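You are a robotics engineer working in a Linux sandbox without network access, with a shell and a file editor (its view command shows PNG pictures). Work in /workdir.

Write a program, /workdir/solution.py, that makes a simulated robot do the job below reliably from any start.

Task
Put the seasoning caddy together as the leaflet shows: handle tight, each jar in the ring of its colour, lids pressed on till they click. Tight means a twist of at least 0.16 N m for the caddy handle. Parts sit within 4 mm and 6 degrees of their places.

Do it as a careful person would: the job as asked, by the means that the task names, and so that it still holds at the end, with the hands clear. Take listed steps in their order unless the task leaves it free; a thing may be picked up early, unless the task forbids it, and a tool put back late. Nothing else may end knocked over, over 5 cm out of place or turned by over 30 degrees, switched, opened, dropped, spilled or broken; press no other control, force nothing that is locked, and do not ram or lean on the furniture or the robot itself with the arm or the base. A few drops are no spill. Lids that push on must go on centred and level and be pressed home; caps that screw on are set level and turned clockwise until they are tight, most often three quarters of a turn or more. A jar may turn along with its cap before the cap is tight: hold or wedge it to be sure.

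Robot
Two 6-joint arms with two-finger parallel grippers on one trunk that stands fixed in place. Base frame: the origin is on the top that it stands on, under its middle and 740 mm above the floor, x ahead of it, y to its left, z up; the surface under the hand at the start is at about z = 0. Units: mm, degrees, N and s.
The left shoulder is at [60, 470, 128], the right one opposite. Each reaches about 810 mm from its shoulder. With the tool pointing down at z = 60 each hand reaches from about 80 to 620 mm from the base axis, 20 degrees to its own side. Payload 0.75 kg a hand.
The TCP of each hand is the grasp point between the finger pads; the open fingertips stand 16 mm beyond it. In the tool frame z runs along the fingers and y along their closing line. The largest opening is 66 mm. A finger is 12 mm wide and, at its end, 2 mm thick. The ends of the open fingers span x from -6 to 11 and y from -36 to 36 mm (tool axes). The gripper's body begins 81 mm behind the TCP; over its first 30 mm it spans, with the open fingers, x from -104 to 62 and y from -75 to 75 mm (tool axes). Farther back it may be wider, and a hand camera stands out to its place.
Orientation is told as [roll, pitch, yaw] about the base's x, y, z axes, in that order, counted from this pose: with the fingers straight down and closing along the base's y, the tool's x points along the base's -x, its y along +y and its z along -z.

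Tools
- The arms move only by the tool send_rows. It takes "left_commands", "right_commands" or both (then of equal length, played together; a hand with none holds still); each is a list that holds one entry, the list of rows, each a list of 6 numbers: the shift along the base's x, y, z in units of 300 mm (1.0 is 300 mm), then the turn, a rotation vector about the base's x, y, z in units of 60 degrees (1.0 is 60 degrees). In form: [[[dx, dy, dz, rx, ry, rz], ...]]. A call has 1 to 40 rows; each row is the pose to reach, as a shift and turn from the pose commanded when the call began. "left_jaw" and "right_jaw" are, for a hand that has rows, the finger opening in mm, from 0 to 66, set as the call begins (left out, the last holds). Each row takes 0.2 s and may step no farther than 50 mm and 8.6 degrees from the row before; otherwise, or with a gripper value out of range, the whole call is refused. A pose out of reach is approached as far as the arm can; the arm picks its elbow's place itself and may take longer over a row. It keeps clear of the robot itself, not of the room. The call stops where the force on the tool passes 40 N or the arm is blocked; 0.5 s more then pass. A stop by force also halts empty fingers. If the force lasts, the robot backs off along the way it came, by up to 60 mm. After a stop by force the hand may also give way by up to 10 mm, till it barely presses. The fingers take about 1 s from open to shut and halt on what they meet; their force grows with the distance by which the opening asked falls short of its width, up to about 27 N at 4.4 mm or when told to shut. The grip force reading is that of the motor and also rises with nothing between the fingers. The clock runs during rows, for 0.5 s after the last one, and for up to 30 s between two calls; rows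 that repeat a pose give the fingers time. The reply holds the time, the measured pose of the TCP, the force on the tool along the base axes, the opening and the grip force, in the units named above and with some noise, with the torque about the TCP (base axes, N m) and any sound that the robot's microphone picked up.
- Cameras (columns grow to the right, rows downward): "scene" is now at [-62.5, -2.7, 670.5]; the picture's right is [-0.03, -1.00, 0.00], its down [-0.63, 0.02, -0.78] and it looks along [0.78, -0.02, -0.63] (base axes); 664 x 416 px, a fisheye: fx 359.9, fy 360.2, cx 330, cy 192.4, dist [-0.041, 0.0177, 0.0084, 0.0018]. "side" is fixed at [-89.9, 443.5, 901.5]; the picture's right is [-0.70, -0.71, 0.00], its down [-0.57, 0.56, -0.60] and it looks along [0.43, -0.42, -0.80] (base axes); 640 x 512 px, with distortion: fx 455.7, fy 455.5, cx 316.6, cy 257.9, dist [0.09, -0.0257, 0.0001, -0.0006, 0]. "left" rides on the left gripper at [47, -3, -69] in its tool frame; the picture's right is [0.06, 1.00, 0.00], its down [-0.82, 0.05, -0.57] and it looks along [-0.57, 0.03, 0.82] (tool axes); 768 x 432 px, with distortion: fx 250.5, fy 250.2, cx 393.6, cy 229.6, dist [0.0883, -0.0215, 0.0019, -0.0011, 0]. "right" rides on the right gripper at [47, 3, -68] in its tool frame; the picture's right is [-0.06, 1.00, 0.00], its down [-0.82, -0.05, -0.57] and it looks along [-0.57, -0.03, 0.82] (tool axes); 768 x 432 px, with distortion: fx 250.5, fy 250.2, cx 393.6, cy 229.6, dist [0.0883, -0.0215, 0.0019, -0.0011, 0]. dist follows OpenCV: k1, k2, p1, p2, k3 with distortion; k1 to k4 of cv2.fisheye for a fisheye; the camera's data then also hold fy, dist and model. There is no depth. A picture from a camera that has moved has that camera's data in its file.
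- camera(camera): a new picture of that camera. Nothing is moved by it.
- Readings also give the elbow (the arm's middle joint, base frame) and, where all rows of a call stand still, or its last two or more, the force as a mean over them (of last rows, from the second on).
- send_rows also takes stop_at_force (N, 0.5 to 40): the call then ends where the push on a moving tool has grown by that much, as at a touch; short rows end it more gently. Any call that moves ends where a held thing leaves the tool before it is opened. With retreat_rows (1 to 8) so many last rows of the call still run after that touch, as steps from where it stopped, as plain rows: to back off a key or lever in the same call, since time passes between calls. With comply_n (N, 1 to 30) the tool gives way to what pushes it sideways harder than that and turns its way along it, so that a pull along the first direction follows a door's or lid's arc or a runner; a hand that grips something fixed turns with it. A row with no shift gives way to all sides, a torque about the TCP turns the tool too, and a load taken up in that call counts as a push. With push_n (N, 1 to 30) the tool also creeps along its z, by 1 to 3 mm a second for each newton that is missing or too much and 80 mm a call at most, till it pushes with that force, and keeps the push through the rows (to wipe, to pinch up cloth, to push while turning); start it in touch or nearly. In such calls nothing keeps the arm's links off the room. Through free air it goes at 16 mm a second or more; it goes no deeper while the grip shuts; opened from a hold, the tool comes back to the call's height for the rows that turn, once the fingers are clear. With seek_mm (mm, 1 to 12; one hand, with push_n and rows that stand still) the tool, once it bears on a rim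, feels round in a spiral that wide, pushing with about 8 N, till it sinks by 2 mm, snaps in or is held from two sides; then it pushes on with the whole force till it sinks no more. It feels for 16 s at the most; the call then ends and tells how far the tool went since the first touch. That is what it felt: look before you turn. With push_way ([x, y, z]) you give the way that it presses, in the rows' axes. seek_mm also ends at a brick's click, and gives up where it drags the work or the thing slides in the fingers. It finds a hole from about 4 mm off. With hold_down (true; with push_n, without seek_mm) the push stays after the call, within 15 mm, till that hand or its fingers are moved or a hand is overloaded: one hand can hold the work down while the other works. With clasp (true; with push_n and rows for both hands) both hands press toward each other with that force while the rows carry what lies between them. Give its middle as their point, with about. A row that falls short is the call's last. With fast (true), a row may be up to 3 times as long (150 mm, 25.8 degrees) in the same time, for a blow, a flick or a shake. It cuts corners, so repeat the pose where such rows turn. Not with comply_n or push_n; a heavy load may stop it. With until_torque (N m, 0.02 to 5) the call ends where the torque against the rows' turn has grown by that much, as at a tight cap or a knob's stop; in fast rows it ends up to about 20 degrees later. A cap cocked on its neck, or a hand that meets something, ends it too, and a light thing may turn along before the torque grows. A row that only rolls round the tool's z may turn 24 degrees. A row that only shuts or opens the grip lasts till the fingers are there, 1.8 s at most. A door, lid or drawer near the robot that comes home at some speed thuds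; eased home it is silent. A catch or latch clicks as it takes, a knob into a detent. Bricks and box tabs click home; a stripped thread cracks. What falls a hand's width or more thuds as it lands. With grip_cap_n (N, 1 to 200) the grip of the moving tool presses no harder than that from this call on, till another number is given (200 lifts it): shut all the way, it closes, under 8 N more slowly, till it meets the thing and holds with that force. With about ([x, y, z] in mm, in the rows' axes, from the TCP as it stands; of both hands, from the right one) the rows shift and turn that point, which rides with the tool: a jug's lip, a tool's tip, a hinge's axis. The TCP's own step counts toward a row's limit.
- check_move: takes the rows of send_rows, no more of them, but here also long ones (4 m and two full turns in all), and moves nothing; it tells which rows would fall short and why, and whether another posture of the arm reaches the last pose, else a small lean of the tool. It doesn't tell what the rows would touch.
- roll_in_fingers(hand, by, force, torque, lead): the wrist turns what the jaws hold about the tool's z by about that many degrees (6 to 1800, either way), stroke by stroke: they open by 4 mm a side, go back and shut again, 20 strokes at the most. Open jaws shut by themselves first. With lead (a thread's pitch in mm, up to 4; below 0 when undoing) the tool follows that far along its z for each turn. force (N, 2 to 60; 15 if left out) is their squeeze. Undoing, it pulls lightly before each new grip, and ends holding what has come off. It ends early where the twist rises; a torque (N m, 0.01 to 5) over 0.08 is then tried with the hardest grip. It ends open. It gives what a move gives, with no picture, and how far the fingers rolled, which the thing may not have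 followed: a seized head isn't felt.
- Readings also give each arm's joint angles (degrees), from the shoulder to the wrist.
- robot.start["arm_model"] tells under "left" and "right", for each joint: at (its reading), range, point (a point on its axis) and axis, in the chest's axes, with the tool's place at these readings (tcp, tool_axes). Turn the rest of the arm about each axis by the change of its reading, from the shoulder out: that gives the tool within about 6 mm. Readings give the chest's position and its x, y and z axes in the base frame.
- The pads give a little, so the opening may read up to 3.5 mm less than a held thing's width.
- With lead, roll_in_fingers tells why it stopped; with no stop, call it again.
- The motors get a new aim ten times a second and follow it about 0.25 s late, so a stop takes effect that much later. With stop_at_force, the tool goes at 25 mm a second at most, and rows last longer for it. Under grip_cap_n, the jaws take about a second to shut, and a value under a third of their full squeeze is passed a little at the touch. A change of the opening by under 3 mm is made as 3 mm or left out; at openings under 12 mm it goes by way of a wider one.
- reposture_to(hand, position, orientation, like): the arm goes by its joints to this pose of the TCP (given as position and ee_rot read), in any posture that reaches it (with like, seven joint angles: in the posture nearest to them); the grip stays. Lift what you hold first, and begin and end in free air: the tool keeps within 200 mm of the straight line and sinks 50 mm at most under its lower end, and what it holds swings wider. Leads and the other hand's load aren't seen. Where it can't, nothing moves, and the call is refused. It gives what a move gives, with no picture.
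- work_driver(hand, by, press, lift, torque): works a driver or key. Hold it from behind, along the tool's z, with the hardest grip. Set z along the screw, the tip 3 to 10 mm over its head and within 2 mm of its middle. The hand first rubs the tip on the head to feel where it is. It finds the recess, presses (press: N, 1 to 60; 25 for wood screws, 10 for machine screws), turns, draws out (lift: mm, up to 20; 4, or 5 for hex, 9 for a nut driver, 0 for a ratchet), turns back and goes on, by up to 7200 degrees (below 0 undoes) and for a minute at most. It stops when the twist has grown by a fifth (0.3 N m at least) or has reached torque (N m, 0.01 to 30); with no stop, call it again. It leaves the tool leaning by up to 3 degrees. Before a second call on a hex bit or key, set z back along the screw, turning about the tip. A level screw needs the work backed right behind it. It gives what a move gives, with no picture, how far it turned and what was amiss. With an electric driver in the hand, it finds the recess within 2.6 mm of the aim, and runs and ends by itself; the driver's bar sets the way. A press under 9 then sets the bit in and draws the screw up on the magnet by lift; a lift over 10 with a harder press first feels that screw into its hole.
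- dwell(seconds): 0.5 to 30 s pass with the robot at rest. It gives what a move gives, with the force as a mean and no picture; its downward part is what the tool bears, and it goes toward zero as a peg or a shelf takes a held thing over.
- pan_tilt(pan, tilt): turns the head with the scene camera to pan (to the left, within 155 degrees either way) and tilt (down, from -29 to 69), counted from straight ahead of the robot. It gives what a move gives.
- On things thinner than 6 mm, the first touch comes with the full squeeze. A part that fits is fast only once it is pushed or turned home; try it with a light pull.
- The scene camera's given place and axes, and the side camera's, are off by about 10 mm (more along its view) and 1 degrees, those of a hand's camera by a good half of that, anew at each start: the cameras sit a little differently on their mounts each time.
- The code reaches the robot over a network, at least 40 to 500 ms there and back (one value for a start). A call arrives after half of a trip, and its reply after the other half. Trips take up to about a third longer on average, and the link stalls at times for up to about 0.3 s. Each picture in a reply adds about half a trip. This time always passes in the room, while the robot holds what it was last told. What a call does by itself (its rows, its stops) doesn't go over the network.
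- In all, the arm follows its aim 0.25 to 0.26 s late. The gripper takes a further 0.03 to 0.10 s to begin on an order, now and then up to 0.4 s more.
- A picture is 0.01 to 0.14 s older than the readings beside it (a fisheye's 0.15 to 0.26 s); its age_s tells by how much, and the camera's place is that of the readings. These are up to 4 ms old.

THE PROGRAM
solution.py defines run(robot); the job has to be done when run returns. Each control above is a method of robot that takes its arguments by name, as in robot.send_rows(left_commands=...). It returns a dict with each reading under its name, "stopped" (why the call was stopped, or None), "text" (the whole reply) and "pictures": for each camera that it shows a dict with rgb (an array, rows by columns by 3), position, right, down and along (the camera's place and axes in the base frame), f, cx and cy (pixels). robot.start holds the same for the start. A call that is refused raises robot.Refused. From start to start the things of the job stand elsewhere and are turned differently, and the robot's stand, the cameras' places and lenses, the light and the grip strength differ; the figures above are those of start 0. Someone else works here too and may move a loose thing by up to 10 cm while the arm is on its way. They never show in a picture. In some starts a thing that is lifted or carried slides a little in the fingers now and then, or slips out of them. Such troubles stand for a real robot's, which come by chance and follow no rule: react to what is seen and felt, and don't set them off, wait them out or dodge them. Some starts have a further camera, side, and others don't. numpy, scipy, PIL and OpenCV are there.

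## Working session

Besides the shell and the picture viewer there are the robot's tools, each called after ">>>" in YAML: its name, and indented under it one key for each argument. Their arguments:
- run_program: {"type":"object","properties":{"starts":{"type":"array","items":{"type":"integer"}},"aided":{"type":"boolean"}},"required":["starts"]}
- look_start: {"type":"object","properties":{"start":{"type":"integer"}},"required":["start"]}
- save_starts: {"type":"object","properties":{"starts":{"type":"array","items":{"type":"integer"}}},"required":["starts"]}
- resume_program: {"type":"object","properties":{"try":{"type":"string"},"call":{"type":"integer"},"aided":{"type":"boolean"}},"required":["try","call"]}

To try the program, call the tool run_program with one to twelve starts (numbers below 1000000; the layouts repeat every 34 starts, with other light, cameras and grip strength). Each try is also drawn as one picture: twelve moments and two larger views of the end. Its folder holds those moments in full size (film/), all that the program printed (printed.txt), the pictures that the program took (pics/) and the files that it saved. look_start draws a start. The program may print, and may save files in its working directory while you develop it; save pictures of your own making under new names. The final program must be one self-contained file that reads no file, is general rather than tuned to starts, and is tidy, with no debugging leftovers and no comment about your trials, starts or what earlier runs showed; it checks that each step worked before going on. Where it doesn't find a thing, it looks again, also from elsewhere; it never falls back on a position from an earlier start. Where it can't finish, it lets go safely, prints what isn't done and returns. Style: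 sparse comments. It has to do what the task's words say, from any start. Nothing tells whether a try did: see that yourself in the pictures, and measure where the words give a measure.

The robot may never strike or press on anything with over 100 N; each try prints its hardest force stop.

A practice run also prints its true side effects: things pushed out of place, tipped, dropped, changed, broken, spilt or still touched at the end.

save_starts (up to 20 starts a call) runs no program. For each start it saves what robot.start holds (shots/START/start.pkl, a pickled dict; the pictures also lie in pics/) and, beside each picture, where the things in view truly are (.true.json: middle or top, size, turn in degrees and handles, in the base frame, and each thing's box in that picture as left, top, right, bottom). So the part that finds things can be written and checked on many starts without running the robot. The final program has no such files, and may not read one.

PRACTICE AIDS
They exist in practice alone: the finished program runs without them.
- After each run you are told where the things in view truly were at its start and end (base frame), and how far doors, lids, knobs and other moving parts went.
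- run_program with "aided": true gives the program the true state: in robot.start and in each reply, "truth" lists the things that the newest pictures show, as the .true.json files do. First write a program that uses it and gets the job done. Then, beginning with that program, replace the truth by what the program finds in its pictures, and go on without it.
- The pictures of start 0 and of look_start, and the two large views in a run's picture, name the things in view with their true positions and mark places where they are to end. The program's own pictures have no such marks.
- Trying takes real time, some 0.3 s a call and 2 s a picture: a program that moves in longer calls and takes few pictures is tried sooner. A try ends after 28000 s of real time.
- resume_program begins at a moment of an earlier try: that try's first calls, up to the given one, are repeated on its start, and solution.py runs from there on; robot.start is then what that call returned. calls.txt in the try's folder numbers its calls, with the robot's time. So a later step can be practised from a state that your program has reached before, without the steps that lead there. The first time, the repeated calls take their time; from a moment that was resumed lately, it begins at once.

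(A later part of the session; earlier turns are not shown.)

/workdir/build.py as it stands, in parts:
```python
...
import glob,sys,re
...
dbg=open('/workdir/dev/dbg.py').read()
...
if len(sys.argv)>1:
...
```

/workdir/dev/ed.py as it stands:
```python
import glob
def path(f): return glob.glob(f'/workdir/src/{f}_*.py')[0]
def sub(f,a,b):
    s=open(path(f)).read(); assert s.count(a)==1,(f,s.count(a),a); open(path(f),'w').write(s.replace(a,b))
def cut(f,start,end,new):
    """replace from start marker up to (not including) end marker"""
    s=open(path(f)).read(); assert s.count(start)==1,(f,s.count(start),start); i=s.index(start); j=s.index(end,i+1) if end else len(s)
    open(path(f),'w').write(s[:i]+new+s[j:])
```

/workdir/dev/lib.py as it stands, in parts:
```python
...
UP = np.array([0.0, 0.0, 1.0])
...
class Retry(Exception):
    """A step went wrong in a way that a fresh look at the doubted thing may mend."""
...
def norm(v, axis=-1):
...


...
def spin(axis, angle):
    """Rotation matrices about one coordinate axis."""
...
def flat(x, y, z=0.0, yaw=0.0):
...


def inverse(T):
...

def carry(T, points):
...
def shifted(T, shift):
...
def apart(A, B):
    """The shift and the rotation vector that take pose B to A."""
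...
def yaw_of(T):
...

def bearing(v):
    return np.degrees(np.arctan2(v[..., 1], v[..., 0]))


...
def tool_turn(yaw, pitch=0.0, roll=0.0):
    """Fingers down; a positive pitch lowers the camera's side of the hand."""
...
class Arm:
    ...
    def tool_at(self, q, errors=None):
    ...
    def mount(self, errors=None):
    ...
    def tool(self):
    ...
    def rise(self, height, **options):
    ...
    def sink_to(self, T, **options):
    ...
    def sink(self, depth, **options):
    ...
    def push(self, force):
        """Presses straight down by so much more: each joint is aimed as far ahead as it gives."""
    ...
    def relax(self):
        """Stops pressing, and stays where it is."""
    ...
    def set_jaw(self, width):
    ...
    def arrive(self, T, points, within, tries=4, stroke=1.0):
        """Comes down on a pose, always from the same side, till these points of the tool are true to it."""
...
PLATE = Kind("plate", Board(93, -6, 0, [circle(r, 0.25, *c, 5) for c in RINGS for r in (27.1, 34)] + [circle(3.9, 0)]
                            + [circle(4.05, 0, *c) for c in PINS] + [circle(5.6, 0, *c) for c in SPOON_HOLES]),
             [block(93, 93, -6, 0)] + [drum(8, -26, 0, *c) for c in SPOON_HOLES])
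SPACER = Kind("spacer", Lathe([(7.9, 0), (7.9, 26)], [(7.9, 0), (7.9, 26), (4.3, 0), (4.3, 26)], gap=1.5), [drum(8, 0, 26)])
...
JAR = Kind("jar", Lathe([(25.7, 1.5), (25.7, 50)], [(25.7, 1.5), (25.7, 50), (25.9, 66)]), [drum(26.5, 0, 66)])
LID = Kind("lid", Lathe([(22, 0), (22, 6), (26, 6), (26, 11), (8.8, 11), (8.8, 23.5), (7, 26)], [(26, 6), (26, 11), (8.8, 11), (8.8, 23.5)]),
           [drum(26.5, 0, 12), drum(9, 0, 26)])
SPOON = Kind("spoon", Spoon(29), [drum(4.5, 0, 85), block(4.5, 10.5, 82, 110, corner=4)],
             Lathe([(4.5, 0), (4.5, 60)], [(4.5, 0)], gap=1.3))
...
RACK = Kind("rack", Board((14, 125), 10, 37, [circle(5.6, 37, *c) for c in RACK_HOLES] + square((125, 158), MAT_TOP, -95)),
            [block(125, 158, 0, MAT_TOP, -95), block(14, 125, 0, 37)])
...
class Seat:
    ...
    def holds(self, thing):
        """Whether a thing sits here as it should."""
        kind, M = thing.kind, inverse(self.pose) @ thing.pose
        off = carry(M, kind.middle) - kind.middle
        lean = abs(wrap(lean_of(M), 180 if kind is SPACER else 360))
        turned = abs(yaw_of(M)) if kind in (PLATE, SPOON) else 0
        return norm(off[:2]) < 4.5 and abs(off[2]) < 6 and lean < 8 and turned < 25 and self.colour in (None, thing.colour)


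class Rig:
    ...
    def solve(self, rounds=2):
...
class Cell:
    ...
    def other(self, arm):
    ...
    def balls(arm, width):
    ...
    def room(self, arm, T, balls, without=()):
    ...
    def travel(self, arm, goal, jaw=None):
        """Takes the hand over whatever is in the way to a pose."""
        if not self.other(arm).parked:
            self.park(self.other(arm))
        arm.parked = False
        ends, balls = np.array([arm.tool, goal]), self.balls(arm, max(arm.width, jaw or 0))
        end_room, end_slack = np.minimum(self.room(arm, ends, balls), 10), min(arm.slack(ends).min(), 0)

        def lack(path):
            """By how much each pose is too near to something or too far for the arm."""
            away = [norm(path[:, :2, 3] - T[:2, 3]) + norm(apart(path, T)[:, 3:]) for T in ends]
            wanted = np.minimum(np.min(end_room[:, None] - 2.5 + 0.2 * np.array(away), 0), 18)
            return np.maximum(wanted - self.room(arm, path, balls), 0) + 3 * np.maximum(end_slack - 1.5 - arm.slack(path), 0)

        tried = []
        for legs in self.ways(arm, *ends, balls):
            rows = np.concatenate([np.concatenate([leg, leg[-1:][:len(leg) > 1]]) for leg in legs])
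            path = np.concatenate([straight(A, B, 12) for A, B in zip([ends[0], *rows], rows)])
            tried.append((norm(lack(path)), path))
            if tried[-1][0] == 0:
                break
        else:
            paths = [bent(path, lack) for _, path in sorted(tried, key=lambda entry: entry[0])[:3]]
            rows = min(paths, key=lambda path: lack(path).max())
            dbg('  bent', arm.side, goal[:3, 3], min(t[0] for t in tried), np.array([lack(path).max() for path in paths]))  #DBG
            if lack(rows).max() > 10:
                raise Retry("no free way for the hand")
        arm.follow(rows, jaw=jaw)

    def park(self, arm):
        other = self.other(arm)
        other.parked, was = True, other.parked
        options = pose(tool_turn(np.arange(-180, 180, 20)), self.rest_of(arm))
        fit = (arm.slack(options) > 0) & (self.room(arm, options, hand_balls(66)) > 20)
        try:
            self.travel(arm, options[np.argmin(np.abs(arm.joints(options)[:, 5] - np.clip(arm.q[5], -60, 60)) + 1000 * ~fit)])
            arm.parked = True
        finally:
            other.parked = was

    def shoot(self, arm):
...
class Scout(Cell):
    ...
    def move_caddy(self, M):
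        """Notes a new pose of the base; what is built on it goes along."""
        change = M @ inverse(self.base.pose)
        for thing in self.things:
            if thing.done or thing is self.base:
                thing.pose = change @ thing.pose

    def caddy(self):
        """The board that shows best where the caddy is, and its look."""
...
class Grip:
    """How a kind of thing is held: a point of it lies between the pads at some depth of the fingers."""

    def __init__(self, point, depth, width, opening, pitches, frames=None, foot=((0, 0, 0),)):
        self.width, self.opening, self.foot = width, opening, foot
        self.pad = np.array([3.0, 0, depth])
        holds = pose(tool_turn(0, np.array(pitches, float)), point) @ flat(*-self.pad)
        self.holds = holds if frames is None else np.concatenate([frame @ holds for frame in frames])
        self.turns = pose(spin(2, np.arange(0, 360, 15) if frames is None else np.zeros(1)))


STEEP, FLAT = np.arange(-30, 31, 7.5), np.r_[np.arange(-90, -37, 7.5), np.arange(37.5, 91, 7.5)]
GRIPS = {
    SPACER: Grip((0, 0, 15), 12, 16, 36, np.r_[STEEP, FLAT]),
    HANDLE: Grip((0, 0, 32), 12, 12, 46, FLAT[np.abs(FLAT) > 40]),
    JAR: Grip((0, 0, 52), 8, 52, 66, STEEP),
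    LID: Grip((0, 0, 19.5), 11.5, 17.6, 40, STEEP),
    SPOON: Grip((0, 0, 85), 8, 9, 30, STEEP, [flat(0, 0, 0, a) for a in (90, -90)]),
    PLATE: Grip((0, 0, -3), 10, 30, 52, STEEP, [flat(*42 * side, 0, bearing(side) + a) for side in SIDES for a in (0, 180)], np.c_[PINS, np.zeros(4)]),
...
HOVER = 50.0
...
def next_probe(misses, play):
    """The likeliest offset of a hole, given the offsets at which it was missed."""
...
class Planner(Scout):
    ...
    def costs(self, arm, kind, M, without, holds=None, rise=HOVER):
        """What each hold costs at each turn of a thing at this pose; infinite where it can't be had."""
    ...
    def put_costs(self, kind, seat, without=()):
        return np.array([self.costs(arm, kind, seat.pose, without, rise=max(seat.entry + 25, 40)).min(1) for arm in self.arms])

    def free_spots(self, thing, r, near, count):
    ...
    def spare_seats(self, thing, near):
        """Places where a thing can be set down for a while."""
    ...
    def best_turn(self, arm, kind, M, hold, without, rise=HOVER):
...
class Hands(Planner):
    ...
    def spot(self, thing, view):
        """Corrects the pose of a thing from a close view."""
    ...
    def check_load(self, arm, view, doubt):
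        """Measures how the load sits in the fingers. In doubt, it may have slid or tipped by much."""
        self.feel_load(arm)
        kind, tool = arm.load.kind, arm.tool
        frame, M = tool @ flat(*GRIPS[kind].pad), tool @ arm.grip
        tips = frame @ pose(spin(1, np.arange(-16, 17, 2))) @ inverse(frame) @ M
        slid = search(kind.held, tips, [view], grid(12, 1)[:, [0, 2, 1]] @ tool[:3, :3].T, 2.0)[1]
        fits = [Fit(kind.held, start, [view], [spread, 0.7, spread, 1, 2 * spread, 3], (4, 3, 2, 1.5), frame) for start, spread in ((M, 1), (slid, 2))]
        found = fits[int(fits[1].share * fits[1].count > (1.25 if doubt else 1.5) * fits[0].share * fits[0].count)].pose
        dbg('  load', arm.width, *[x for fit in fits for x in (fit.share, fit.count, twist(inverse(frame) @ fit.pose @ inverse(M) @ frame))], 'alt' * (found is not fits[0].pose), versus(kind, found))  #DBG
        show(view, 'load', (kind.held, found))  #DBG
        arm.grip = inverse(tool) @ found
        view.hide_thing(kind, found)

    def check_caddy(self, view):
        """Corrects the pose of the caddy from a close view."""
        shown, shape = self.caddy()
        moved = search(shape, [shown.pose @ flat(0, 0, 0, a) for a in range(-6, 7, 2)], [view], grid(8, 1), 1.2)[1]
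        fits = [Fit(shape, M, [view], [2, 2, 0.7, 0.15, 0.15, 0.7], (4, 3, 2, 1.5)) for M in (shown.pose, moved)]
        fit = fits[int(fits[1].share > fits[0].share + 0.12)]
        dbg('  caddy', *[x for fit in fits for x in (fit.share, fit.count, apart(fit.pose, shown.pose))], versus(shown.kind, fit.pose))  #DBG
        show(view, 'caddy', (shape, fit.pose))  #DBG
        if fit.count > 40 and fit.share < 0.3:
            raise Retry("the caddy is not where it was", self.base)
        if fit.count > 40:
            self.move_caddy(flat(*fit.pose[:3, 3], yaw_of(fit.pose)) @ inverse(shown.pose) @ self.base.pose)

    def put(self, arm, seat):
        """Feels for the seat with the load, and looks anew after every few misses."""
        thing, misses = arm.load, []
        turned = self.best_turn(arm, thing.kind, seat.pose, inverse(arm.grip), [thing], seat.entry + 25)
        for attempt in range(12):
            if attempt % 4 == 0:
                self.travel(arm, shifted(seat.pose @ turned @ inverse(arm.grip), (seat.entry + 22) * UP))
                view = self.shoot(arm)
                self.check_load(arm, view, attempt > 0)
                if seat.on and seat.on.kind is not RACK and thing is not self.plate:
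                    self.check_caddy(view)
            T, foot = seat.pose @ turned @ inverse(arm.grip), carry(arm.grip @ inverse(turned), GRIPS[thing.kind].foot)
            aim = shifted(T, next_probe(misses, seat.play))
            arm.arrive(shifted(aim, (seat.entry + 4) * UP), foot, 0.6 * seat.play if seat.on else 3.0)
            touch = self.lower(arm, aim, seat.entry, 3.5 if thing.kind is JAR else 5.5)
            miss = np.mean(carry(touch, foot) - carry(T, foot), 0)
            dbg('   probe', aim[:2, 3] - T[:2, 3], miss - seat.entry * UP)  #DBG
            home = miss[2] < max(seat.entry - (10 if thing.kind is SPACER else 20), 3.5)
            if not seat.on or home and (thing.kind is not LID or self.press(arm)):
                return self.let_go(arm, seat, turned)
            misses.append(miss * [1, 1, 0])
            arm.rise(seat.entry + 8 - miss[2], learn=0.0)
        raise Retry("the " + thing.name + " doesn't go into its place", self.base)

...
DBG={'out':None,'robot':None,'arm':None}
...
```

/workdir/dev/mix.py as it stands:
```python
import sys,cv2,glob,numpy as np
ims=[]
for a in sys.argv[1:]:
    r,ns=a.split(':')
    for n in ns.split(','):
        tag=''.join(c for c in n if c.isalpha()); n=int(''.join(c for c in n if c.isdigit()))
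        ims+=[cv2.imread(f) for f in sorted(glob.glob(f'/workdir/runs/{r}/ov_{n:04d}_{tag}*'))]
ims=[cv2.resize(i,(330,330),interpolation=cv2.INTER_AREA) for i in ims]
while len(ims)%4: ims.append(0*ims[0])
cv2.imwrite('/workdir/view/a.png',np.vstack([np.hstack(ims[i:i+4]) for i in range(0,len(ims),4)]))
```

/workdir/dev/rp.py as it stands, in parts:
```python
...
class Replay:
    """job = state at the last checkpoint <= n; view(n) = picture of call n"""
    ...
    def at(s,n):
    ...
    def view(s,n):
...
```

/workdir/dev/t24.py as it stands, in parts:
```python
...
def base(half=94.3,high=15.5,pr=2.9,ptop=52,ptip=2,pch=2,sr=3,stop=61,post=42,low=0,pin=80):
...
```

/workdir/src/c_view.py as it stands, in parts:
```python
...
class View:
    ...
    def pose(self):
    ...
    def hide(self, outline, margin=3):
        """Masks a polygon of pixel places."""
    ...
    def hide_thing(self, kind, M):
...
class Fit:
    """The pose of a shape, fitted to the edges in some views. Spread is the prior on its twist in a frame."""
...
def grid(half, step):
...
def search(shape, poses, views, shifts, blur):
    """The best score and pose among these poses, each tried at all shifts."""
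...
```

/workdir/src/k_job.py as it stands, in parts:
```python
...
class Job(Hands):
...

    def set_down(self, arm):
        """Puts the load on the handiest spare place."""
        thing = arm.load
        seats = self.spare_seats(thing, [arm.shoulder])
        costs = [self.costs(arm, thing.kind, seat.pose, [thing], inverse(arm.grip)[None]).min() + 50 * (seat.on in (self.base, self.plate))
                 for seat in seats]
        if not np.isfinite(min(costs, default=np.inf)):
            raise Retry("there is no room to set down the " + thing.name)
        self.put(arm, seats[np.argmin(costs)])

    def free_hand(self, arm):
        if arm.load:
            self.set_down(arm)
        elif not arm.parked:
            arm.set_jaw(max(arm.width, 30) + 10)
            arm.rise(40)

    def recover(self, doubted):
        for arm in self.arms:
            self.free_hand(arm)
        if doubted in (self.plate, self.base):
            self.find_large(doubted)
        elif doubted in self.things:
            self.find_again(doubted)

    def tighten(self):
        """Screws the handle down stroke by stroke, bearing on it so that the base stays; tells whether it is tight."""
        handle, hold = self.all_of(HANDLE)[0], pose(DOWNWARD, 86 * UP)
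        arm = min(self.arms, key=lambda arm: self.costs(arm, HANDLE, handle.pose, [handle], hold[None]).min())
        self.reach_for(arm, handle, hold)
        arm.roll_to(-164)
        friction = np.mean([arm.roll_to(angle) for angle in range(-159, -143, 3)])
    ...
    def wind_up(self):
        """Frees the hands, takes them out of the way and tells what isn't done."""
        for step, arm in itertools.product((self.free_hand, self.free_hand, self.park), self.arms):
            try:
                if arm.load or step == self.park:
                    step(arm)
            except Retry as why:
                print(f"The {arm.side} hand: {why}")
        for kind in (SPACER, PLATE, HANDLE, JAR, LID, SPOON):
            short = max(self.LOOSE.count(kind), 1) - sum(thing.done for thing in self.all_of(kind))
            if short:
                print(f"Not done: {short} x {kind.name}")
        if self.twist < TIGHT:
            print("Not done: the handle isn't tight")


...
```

View /workdir/view/a.png

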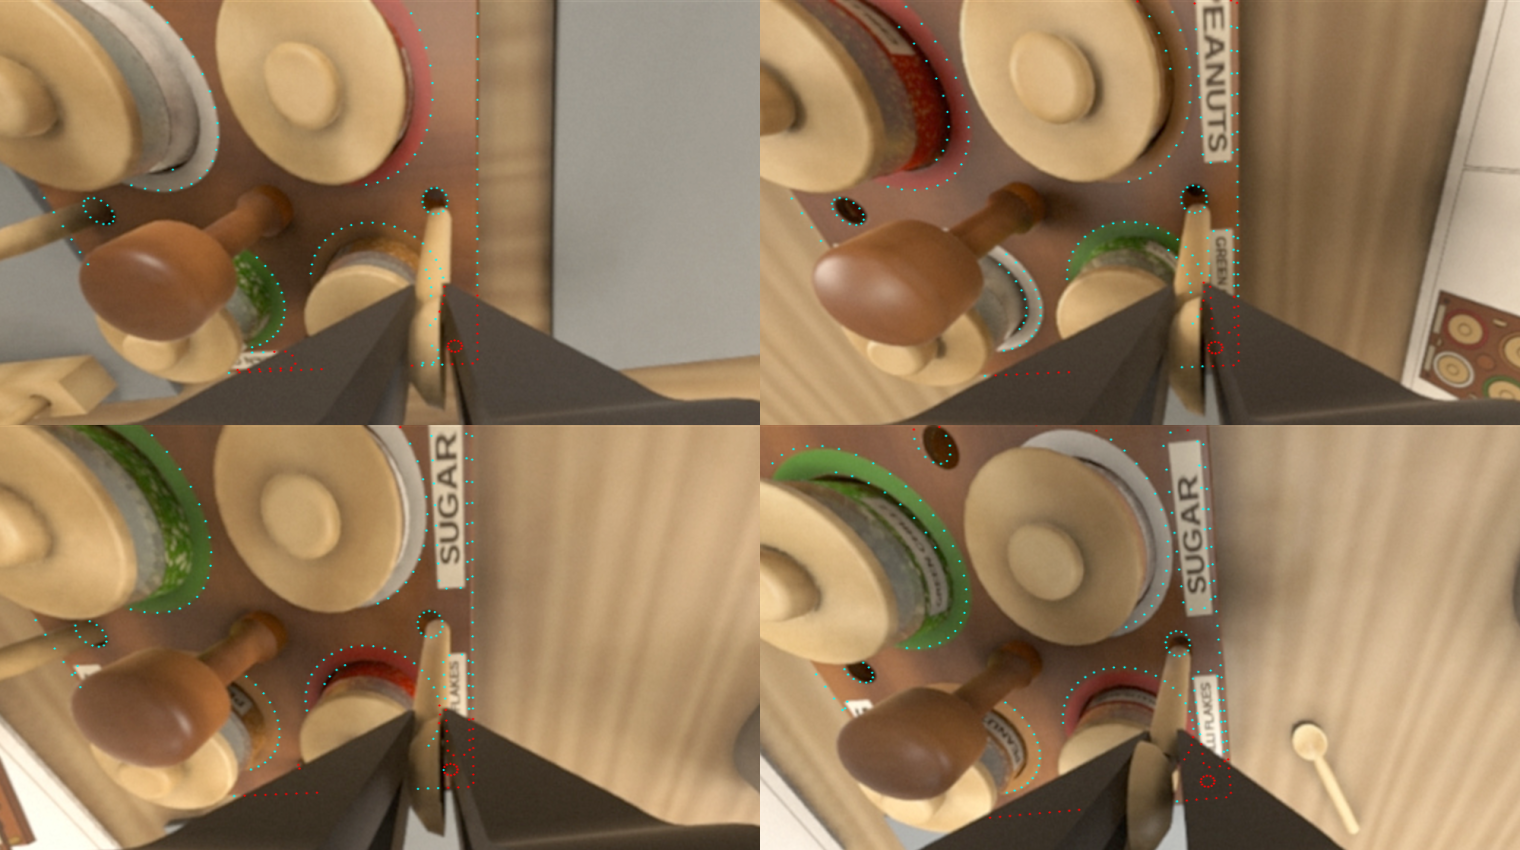

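```bash
cd /workdir && cat > dev/t76.py <<'E'
import sys,time,re; sys.path.insert(0,'/workdir/dev')
from rp import *
for run,c,ns in (('025_start1',611,(620,644,659,668,684,693,723)),('025_start3',572,(581,724,876))):
    R=Replay(run)
    for n in ns:
        job=R.at(c); view=R.view(n); job.move_caddy(flat(*job.base.pose[:2,3],0,yaw_of(job.base.pose)))
        shown,shape=job.caddy(); view.hide(np.array([[370,200],[430,200],[430,432],[370,432]]))
        f=max((Fit(shape,shifted(shown.pose,z*UP),[view],[8,8,8,3,3,3],(7,5,4,3,2,1.5,1.5)) for z in (-3,0,3)),key=lambda f:f.share)
        C=shown.pose@inverse(f.pose)@view.pose; T=view.arm.tool_at(view.q); T2=C@inverse(view.arm.mount())
        J=np.stack([apart(view.arm.tool_at(view.q+0.1*e),T)*10 for e in np.eye(6)],1)
        print(n,view.q.round(),'%.2f'%f.share,'plate',apart(f.pose,shown.pose).round(1),'tool',apart(T2,T).round(1),'dq',np.linalg.solve(J,apart(T2,T)).round(2))
E
python3 dev/t76.py;  awk '$1>=645 && $1<=668' runs/025_start1/arm.txt | sed 's/\.0\b//g; s/  */ /g; s/learn.*dq/dq/' | cut -c1-130
```

```text
620 [47.  4. 98.  2. 78. 53.] 0.84 plate [ 0.3 -0.  -0.8  0.2  0.4  0.1] tool [-1.3  0.3  1.  -0.2 -0.4 -0.1] dq [ 0.41 -0.28  0.15 -0.45 -0.05  0.63]
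644 [58. 30. 58.  2. 92. 64.] 0.74 plate [ 0.5 -0.4 -1.2 -0.2  0.   0.1] tool [-0.3  0.   1.4  0.2 -0.  -0.1] dq [-0.01 -0.19  0.04  0.1  -0.03  0.09]
659 [58. 30. 59.  3. 92. 60.] 0.73 plate [ 0.4 -0.3 -1.1 -0.1 -0.2  0.1] tool [ 0.1  0.1  1.3  0.1  0.2 -0.1] dq [-0.12  0.03 -0.3   0.28  0.27 -0.06]
668 [ 46.  24.  70.   2.  87. 142.] 0.77 plate [ 0.5 -0.1 -1.2 -0.   0.   0.1] tool [-0.5 -0.   1.2  0.  -0.  -0.1] dq [ 0.04 -0.13 -0.03 -0.01  0.11  0.13]
684 [ 46.  24.  69.   3.  87. 141.] 0.72 plate [ 0.3 -0.1 -1.2  0.2  0.1  0. ] tool [-0.3  0.4  1.4 -0.2 -0.1 -0. ] dq [ 0.13  0.07 -0.38 -0.17  0.39  0.17]
693 [ 64.   9.  91.   2.  80. -21.] 0.70 plate [ 0.7  0.  -1.2  0.1  0.   0.1] tool [-0.9  0.3  1.2 -0.1 -0.  -0.1] dq [ 0.15 -0.01 -0.22 -0.06  0.32  0.22]
723 [ 64.   8.  92.   2.  78. -21.] 0.75 plate [ 1.  -0.1 -1.3 -0.1 -0.2 -0.1] tool [-0.8 -0.2  1.6  0.1  0.2  0.1] dq [-0.03 -0.17 -0.08  0.24  0.22 -0.14]
581 [ 71.  34.  52.   3.  94. -20.] 0.77 plate [ 0.1  0.3 -0.9  0.2 -0.   0. ] tool [-0.   0.1  0.9 -0.2  0.  -0. ] dq [ 0.03  0.25 -0.6  -0.06  0.55  0.05]
724 [ 68.  23.  72.  10.  71. -25.] 0.66 plate [-0.1 -0.  -0.7 -0.2  0.1  0. ] tool [-0.2 -0.3  0.5  0.2 -0.1 -0. ] dq [ 0.04 -0.26  0.35 -0.07 -0.32  0.02]
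876 [ 71.  34.  52.   3.  94. -18.] 0.80 plate [-0.7  1.4 -0.7  0.2  0.  -0.8] tool [ 0.7 -2.1  0.7 -0.2 -0.   0.8] dq [-0.12 -0.27  0.34 -0.09  0.14 -0.96]
645 right 5 dq [-1.2 -1.9 3.2 -0.2 -3.5 1] q [57.6 30.1 61.8 2.6 88.6 59.8] F [0.8 1.1 1.8] w 6.30 
646 right 5 dq [-0.2 -1.7 3 -1.3 -1.7 0] q [57.7 30.2 61.8 2.5 88.7 59.7] F [1.8 2.2 2] w 6.30 
647 right 5 dq [-1.6 -4.1 3 0.2 -1.7 -2.2] q [57.5 29.9 61.8 2.7 88.7 59.5] F [1.4 0.6 1.8] w 6.30 
648 right 5 dq [-1 2 -6.1 0.9 3.9 -1.5] q [57.6 30.5 60.9 2.7 89.3 59.6] F [1.3 0.7 2.7] w 6.30 
649 right 2 dq [-0.6 1.2 -6.8 1.1 5.2 -1.3] q [57.5 30.6 61.4 2.8 88.8 59.6] F [1.6 0.6 3.4] w 6.30 
650 right 2 dq [0.5 -0.5 -4.7 0.6 4.9 -1.1] q [57.6 30.6 62.2 2.7 88.1 59.6] F [1.7 2.6 2.7] w 6.30 
651 right 2 dq [0.1 0.3 -5.8 1.1 5.4 -1.1] q [57.6 30.6 62.7 2.8 87.5 59.6] F [0.7 2.2 2.8] w 6.30 
652 right 3 dq [-0.1 0.9 -3.2 1.2 3.6 -0.8] q [57.6 30.7 64.4 2.8 85.7 59.6] F [1.4 1.1 2.6] w 6.30 
653 right 3 dq [-0.1 0.6 -5.9 0.9 5.2 -1.3] q [57.6 30.9 65.4 2.7 84.3 59.5] F [0.8 2 2.8] w 6.30 
654 right 3 dq [0.1 0.2 -2.5 0.8 4.2 2.4] q [57.6 31 66.6 2.7 83.3 59.9] F [-0.8 -1.9 1.7] w 6.30 
655 right 2 dq [0.4 -1.6 -3.2 1.1 2.3 0.7] q [57.6 31 67 2.8 82.5 59.7] F [2.3 3.2 8.3] w 6.30 
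656 right 1 dq [0.3 -0.6 0.8 -0.9 -0.7 0.4] q [57.7 30.9 67.1 2.7 82.4 59.7] F [0.2 -0.2 -1.2] w 6.30 
657 right 1 dq [0.1 0.2 -0.5 0 0.3 0.1] q [57.7 30.9 67 2.7 82.4 59.7] F [0.6 0.2 -1.2] w 30.40 
658 right 5 dq [-0.6 0.4 3.2 -0.5 0.7 0.4] q [57.6 30.2 59 2.6 91.6 59.9] F [0.2 -0.5 -2.5] w 30.40 
660 right 16 dq [3.9 -0.2 -7 0.8 13.2 -1] q [4 1.3 102 0.5 76.2 -83.9] F [-0.1 0.3 2.4] w 30.40 
662 right 3 dq [-1.4 0.4 -1 0.6 2.1 0.8] q [2.6 2.9 108 1.9 67.6 -84.4] F [1.1 0.6 2.4] w 30.40 
663 right 5 dq [0.5 -1 2.5 0.4 -4 0.2] q [2.8 3.5 109 1.9 65 -84.4] F [0.2 0 3.5] w 30.40 
664 right 2 dq [-0.1 -2.8 1.5 0 -2.2 -0.2] q [2.8 3.6 110 1.9 64.5 -84.5] F [0.9 0.2 2.9] w 30.40 
665 right 1 dq [0.1 0.8 -0.2 -0.3 3.7 0.1] q [2.8 4 110 1.8 64.9 -84.5] F [-2.3 0.2 2.3] w 6.50 
666 right 5 dq [-0.5 2.2 -1.3 1 0.8 -1] q [2.7 1.1 103 2 74.3 -84.6] F [0.9 0.5 -3.4] w 6.50 
667 right 34 dq [-2 4.3 2.5 3.3 -1.3 -2.2] q [45.7 23.9 69.5 2.1 86.6 142] F [3.6 4.7 1.8] w 6.50 
```

```bash
cd /workdir && python3 - <<'E'
import sys; sys.path.insert(0,'dev')
from rp import *
R=Replay('025_start1')
for n in (611,659,684,747): print(n,np.linalg.det(R.at(n).plate.pose[:3,:3]))
E
cat > dev/e12.py <<'E'
import sys,re; sys.path.insert(0,'/workdir/dev')
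from ed import *
sub('a','''def bearing(v):''','''def levelled(T):
    return flat(*T[:3, 3], yaw_of(T))


def bearing(v):''')
sub('i',"        change = M @ inverse(self.base.pose)\n","        change = levelled(M @ inverse(self.base.pose))\n")
sub('j',"self.move_caddy(flat(*fit.pose[:3, 3], yaw_of(fit.pose)) @","self.move_caddy(levelled(fit.pose) @")
sub('j','''    """How a kind of thing is held: a point of it lies between the pads at some depth of the fingers."""

    def __init__(self, point, depth, width, opening, pitches, frames=None, foot=((0, 0, 0),)):
''','''    """How a kind of thing is held: a point of it lies between the pads at some depth of the fingers."""

    def __init__(self, point, depth, width, opening, pitches, frames=None, foot=((0, 0, 0),), hiding=0.0):
''')
sub('j','''        self.turns = pose(spin(2, np.arange(0, 360, 15) if''','''        self.blind = np.resize(hiding * np.maximum(-pitches - 7.5, 0), len(self.holds))  # the cost of a foot behind the fingers
        self.turns = pose(spin(2, np.arange(0, 360, 15) if''')
sub('j',"tool_turn(0, np.array(pitches, float))","tool_turn(0, pitches)")
sub('j',"np.r_[STEEP, FLAT]),","np.r_[STEEP, FLAT], hiding=0.03),")
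sub('j',"FLAT[np.abs(FLAT) > 40]),","FLAT[np.abs(FLAT) > 40], hiding=2),")
sub('j',"Grip((0, 0, 85), 8, 9, 30, STEEP, [flat(0, 0, 0, a) for a in (90, -90)]),","Grip((0, 0, 68), 7, 9, 26, STEEP, [flat(0, 0, 0, a) for a in (90, -90)], hiding=1),")
sub('j','''        return np.array([self.costs(arm, kind, seat.pose, without, rise=max(seat.entry + 25, 40)).min(1) for arm in self.arms])
''','''        costs = [self.costs(arm, kind, seat.pose, without, rise=max(seat.entry + 25, 40)).min(1) for arm in self.arms]
        return np.array(costs) + GRIPS[kind].blind * bool(seat.on)
''')
cut('j','''        tips = frame @ pose(spin(1''','''        dbg('  load\'''','''        tips = frame @ pose(spin(1, np.arange(-16, 17, 2))) @ inverse(frame) @ M
        slides = grid(12, 1)[:, [0, 2, 1]] if kind is not SPOON else np.outer(np.arange(-3, 3.1, 0.5), [0, 1, 0])
        slid = search(kind.held, tips, [view], slides @ tool[:3, :3].T, 2.0 if kind is not SPOON else 1.2)[1]
        fits = [Fit(kind.held, start, [view], [spread, 0.7, spread, 1, 2 * spread, 3], (4, 3, 2, 1.5), frame) for start, spread in ((M, 1), (slid, 2))]
        found = fits[int(fits[1].share * fits[1].count > (1.05 if kind is SPOON else 1.25 if doubt else 1.5) * fits[0].share * fits[0].count)].pose
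''')
E
python3 dev/e12.py && python3 build.py
```

```text
611 1.0007647993063062
659 1.0123072301953173
684 1.0501452078162747
747 1.2161787742854457
```

```bash
cd /workdir && cat > dev/e13.py <<'E'
import sys,re; sys.path.insert(0,'/workdir/dev')
from ed import *
cut('j','''    def put(self, arm, seat):''',None,'''    def line_up(self, arm, seat, turned, doubt):
        """Holds the load over its seat and measures both; tells by how far the aim had to be mended."""
        thing = arm.load
        self.travel(arm, shifted(seat.pose @ turned @ inverse(arm.grip), (seat.entry + 22) * UP))
        view, before = self.shoot(arm), inverse(seat.pose) @ arm.tool @ arm.grip
        if seat.on is self.rack:
            view.hide_thing(thing.kind, arm.tool @ arm.grip)
            self.rack.pose = Fit(RACK.shape, self.rack.pose, [view], [2, 2, 0.3, 0.01, 0.01, 0.7], (4, 3, 2, 1.5)).pose
        else:
            self.check_load(arm, view, doubt)
        if seat.on not in (None, self.rack) and thing is not self.plate:
            self.check_caddy(view)
        return norm(apart(inverse(seat.pose) @ arm.tool @ arm.grip, before)[:2])

    def put(self, arm, seat):
        """Feels for the seat with the load, and looks anew after every few misses."""
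        thing, misses, arm.clicked = arm.load, [], False
        turned = self.best_turn(arm, thing.kind, seat.pose, inverse(arm.grip), [thing], seat.entry + 25)
        for attempt in range(14):
            if attempt in (0, 2, 6, 10) and self.line_up(arm, seat, turned, attempt > 0) > 1.2:
                misses = []
            T, foot = seat.pose @ turned @ inverse(arm.grip), carry(arm.grip @ inverse(turned), GRIPS[thing.kind].foot)
            aim = shifted(T, next_probe(misses, seat.play))
            arm.arrive(shifted(aim, (seat.entry + 4) * UP), foot, 0.6 * seat.play if seat.on else 3.0)
            touch = self.lower(arm, aim, seat.entry, 3.5 if thing.kind is JAR else 5.5)
            miss = np.mean(carry(touch, foot) - carry(T, foot), 0)
            dbg('   probe', aim[:2, 3] - T[:2, 3], miss - seat.entry * UP)  #DBG
            home = miss[2] < max(seat.entry - (10 if thing.kind is SPACER else 20), 3.5)
            if not seat.on or (self.press(arm, home) if thing.kind is LID else home):
                return self.let_go(arm, seat, turned)
            misses.append(miss * [1, 1, 0])
            arm.rise(seat.entry + 8 - miss[2], learn=0.0)
            if thing.kind is SPOON and 1.5 < abs(miss[2] - seat.entry) < 10:
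                arm.grip = arm.grip @ flat(0, 0, seat.entry - miss[2])
        raise Retry("the " + thing.name + " doesn't go into its place", self.base)

    @staticmethod
    def lower(arm, home, entry, push):
        """Lowers the hand step by step, gently at the entry and at home, till the load bears; gives the pose of the first touch."""
        high, idle, poses = entry + 4, arm.force[2], []
        lead = arm.tool[:3, 3] - home[:3, 3] - high * UP
        while high > -10:
            high -= 3.5 if high > entry - 5 else np.clip(high - 2, 3.5, 9)
            arm.sink_to(shifted(home, high * UP))
            now, lag = arm.tool[2, 3] - home[2, 3], arm.tool[:3, 3] - home[:3, 3] - high * UP - lead
            poses.append(arm.tool)
            dbg('    sink', high, now, arm.force - idle * UP, (arm.tool - home)[:2, 3])  #DBG
            if arm.force[2] - idle > (push if now > 2 else 3.5) or lag[2] > (7 if now > 2 else 4) or norm(lag[:2]) > 6:
                break
        return next(T for T in poses if T[2, 3] < poses[-1][2, 3] + 1)

    @staticmethod
    def press(arm, home):
        """Presses ever harder on what is nearly home; tells whether it has clicked in."""
        for _ in range(14 * home):
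            if arm.clicked or norm(arm.force) > 34 or arm.push(2.5)["stopped"]:
                break
            dbg('    press', arm.tool[:3, 3], arm.force, 'snap' * arm.clicked)  #DBG
        return arm.clicked

    def let_go(self, arm, seat, turned):
        thing, arm.load = arm.load, None
        thing.seat, thing.pose = seat, seat.pose @ turned
        if thing.kind is LID and seat.on:
            seat.thing, thing.done = thing, True
        arm.relax()
        arm.set_jaw(GRIPS[thing.kind].opening)
        arm.rise(HOVER)
        if not thing.done:
            self.spot(thing, self.shoot(arm))
''')
cut('k','''    def set_down(self, arm):''','''    def recover''','''    def set_down(self, arm):
        """Puts the load on one of the handiest spare places."""
        thing = arm.load
        seats = self.spare_seats(thing, [arm.shoulder])
        costs = [self.costs(arm, thing.kind, seat.pose, [thing], inverse(arm.grip)[None]).min() + 50 * (seat.on in (self.base, self.plate))
                 for seat in seats]
        for seat in [seats[i] for i in np.argsort(costs) if np.isfinite(costs[i])][:3]:
            try:
                return self.put(arm, seat)
            except Retry:
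                if not arm.load:
                    raise
        raise Retry("there is no room to set down the " + thing.name)

    def lay_down(self, arm):
        """Lowers the load where it is, till it bears, and lets go of it."""
        idle = arm.force[2]
        while self.room(arm, arm.tool[None], self.balls(arm, arm.width))[0] > -8 and arm.force[2] < idle + 8:
            arm.sink(6)
        arm.load = None

    def free_hand(self, arm):
        if arm.load:
            self.set_down(arm)
        elif not arm.parked:
            arm.relax()
            arm.set_jaw(max(arm.width, 20) + 10)
            arm.rise(40)

''')
cut('k','''        for step, arm in itertools.product''','''        for kind in (SPACER, PLATE''','''        for arm in self.arms:
            for step in [self.set_down, self.lay_down] * bool(arm.load) + [self.free_hand] * (not arm.parked):
                try:
                    if arm.load or step == self.free_hand:
                        step(arm)
                except Retry as why:
                    print(f"The {arm.side} hand: {why}")
        for arm in self.arms:
            try:
                self.park(arm)
            except Retry as why:
                print(f"The {arm.side} hand: {why}")
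''')
sub('e',"turned < 25","turned < 10")
E
python3 dev/e13.py && python3 build.py && sed -n '/def wind_up/,$p' src/k_job.py
```

```text
    def wind_up(self):
        """Frees the hands, takes them out of the way and tells what isn't done."""
        for arm in self.arms:
            for step in [self.set_down, self.lay_down] * bool(arm.load) + [self.free_hand] * (not arm.parked):
                try:
                    if arm.load or step == self.free_hand:
                        step(arm)
                except Retry as why:
                    print(f"The {arm.side} hand: {why}")
        for arm in self.arms:
            try:
                self.park(arm)
            except Retry as why:
                print(f"The {arm.side} hand: {why}")
        for kind in (SPACER, PLATE, HANDLE, JAR, LID, SPOON):
            short = max(self.LOOSE.count(kind), 1) - sum(thing.done for thing in self.all_of(kind))
            if short:
                print(f"Not done: {short} x {kind.name}")
        if self.twist < TIGHT:
            print("Not done: the handle isn't tight")


def run(robot):
    job = Job(robot)
    try:
        job.take_stock()
        job.work()
    except (GiveUp, Retry) as why:
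        print("Can't go on:", why)
    finally:
        job.wind_up()
```

```bash
cd /workdir && cat > dev/e14.py <<'E'
import sys,re; sys.path.insert(0,'/workdir/dev')
from ed import *
cut('k','''        for arm in self.arms:
            for step in [self''','''        for kind in (SPACER, PLATE''','''        for step, arm in itertools.product((self.free_hand, self.lay_down, self.park), self.arms):
            try:
                step(arm)
            except Retry as why:
                print(f"The {arm.side} hand: {why}")
''')
cut('k','''    def lay_down''','''    def free_hand''','''    def lay_down(self, arm):
        """Lowers a load where it is, till it bears, and lets go of it."""
        idle = arm.force[2]
        while arm.load:
            arm.sink(6)
            if arm.force[2] > idle + 8 or self.room(arm, arm.tool[None], self.balls(arm, arm.width))[0] < -8:
                arm.load = None
                self.free_hand(arm)

''')
sub('g','''    def park(self, arm):
''','''    def park(self, arm):
        if arm.parked:
            return
''')
sub('g','''        if not self.other(arm).parked:
            self.park(self.other(arm))
''','''        self.park(self.other(arm))
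''')
E
python3 dev/e14.py && python3 build.py dbg
```

```text
(no output)
```

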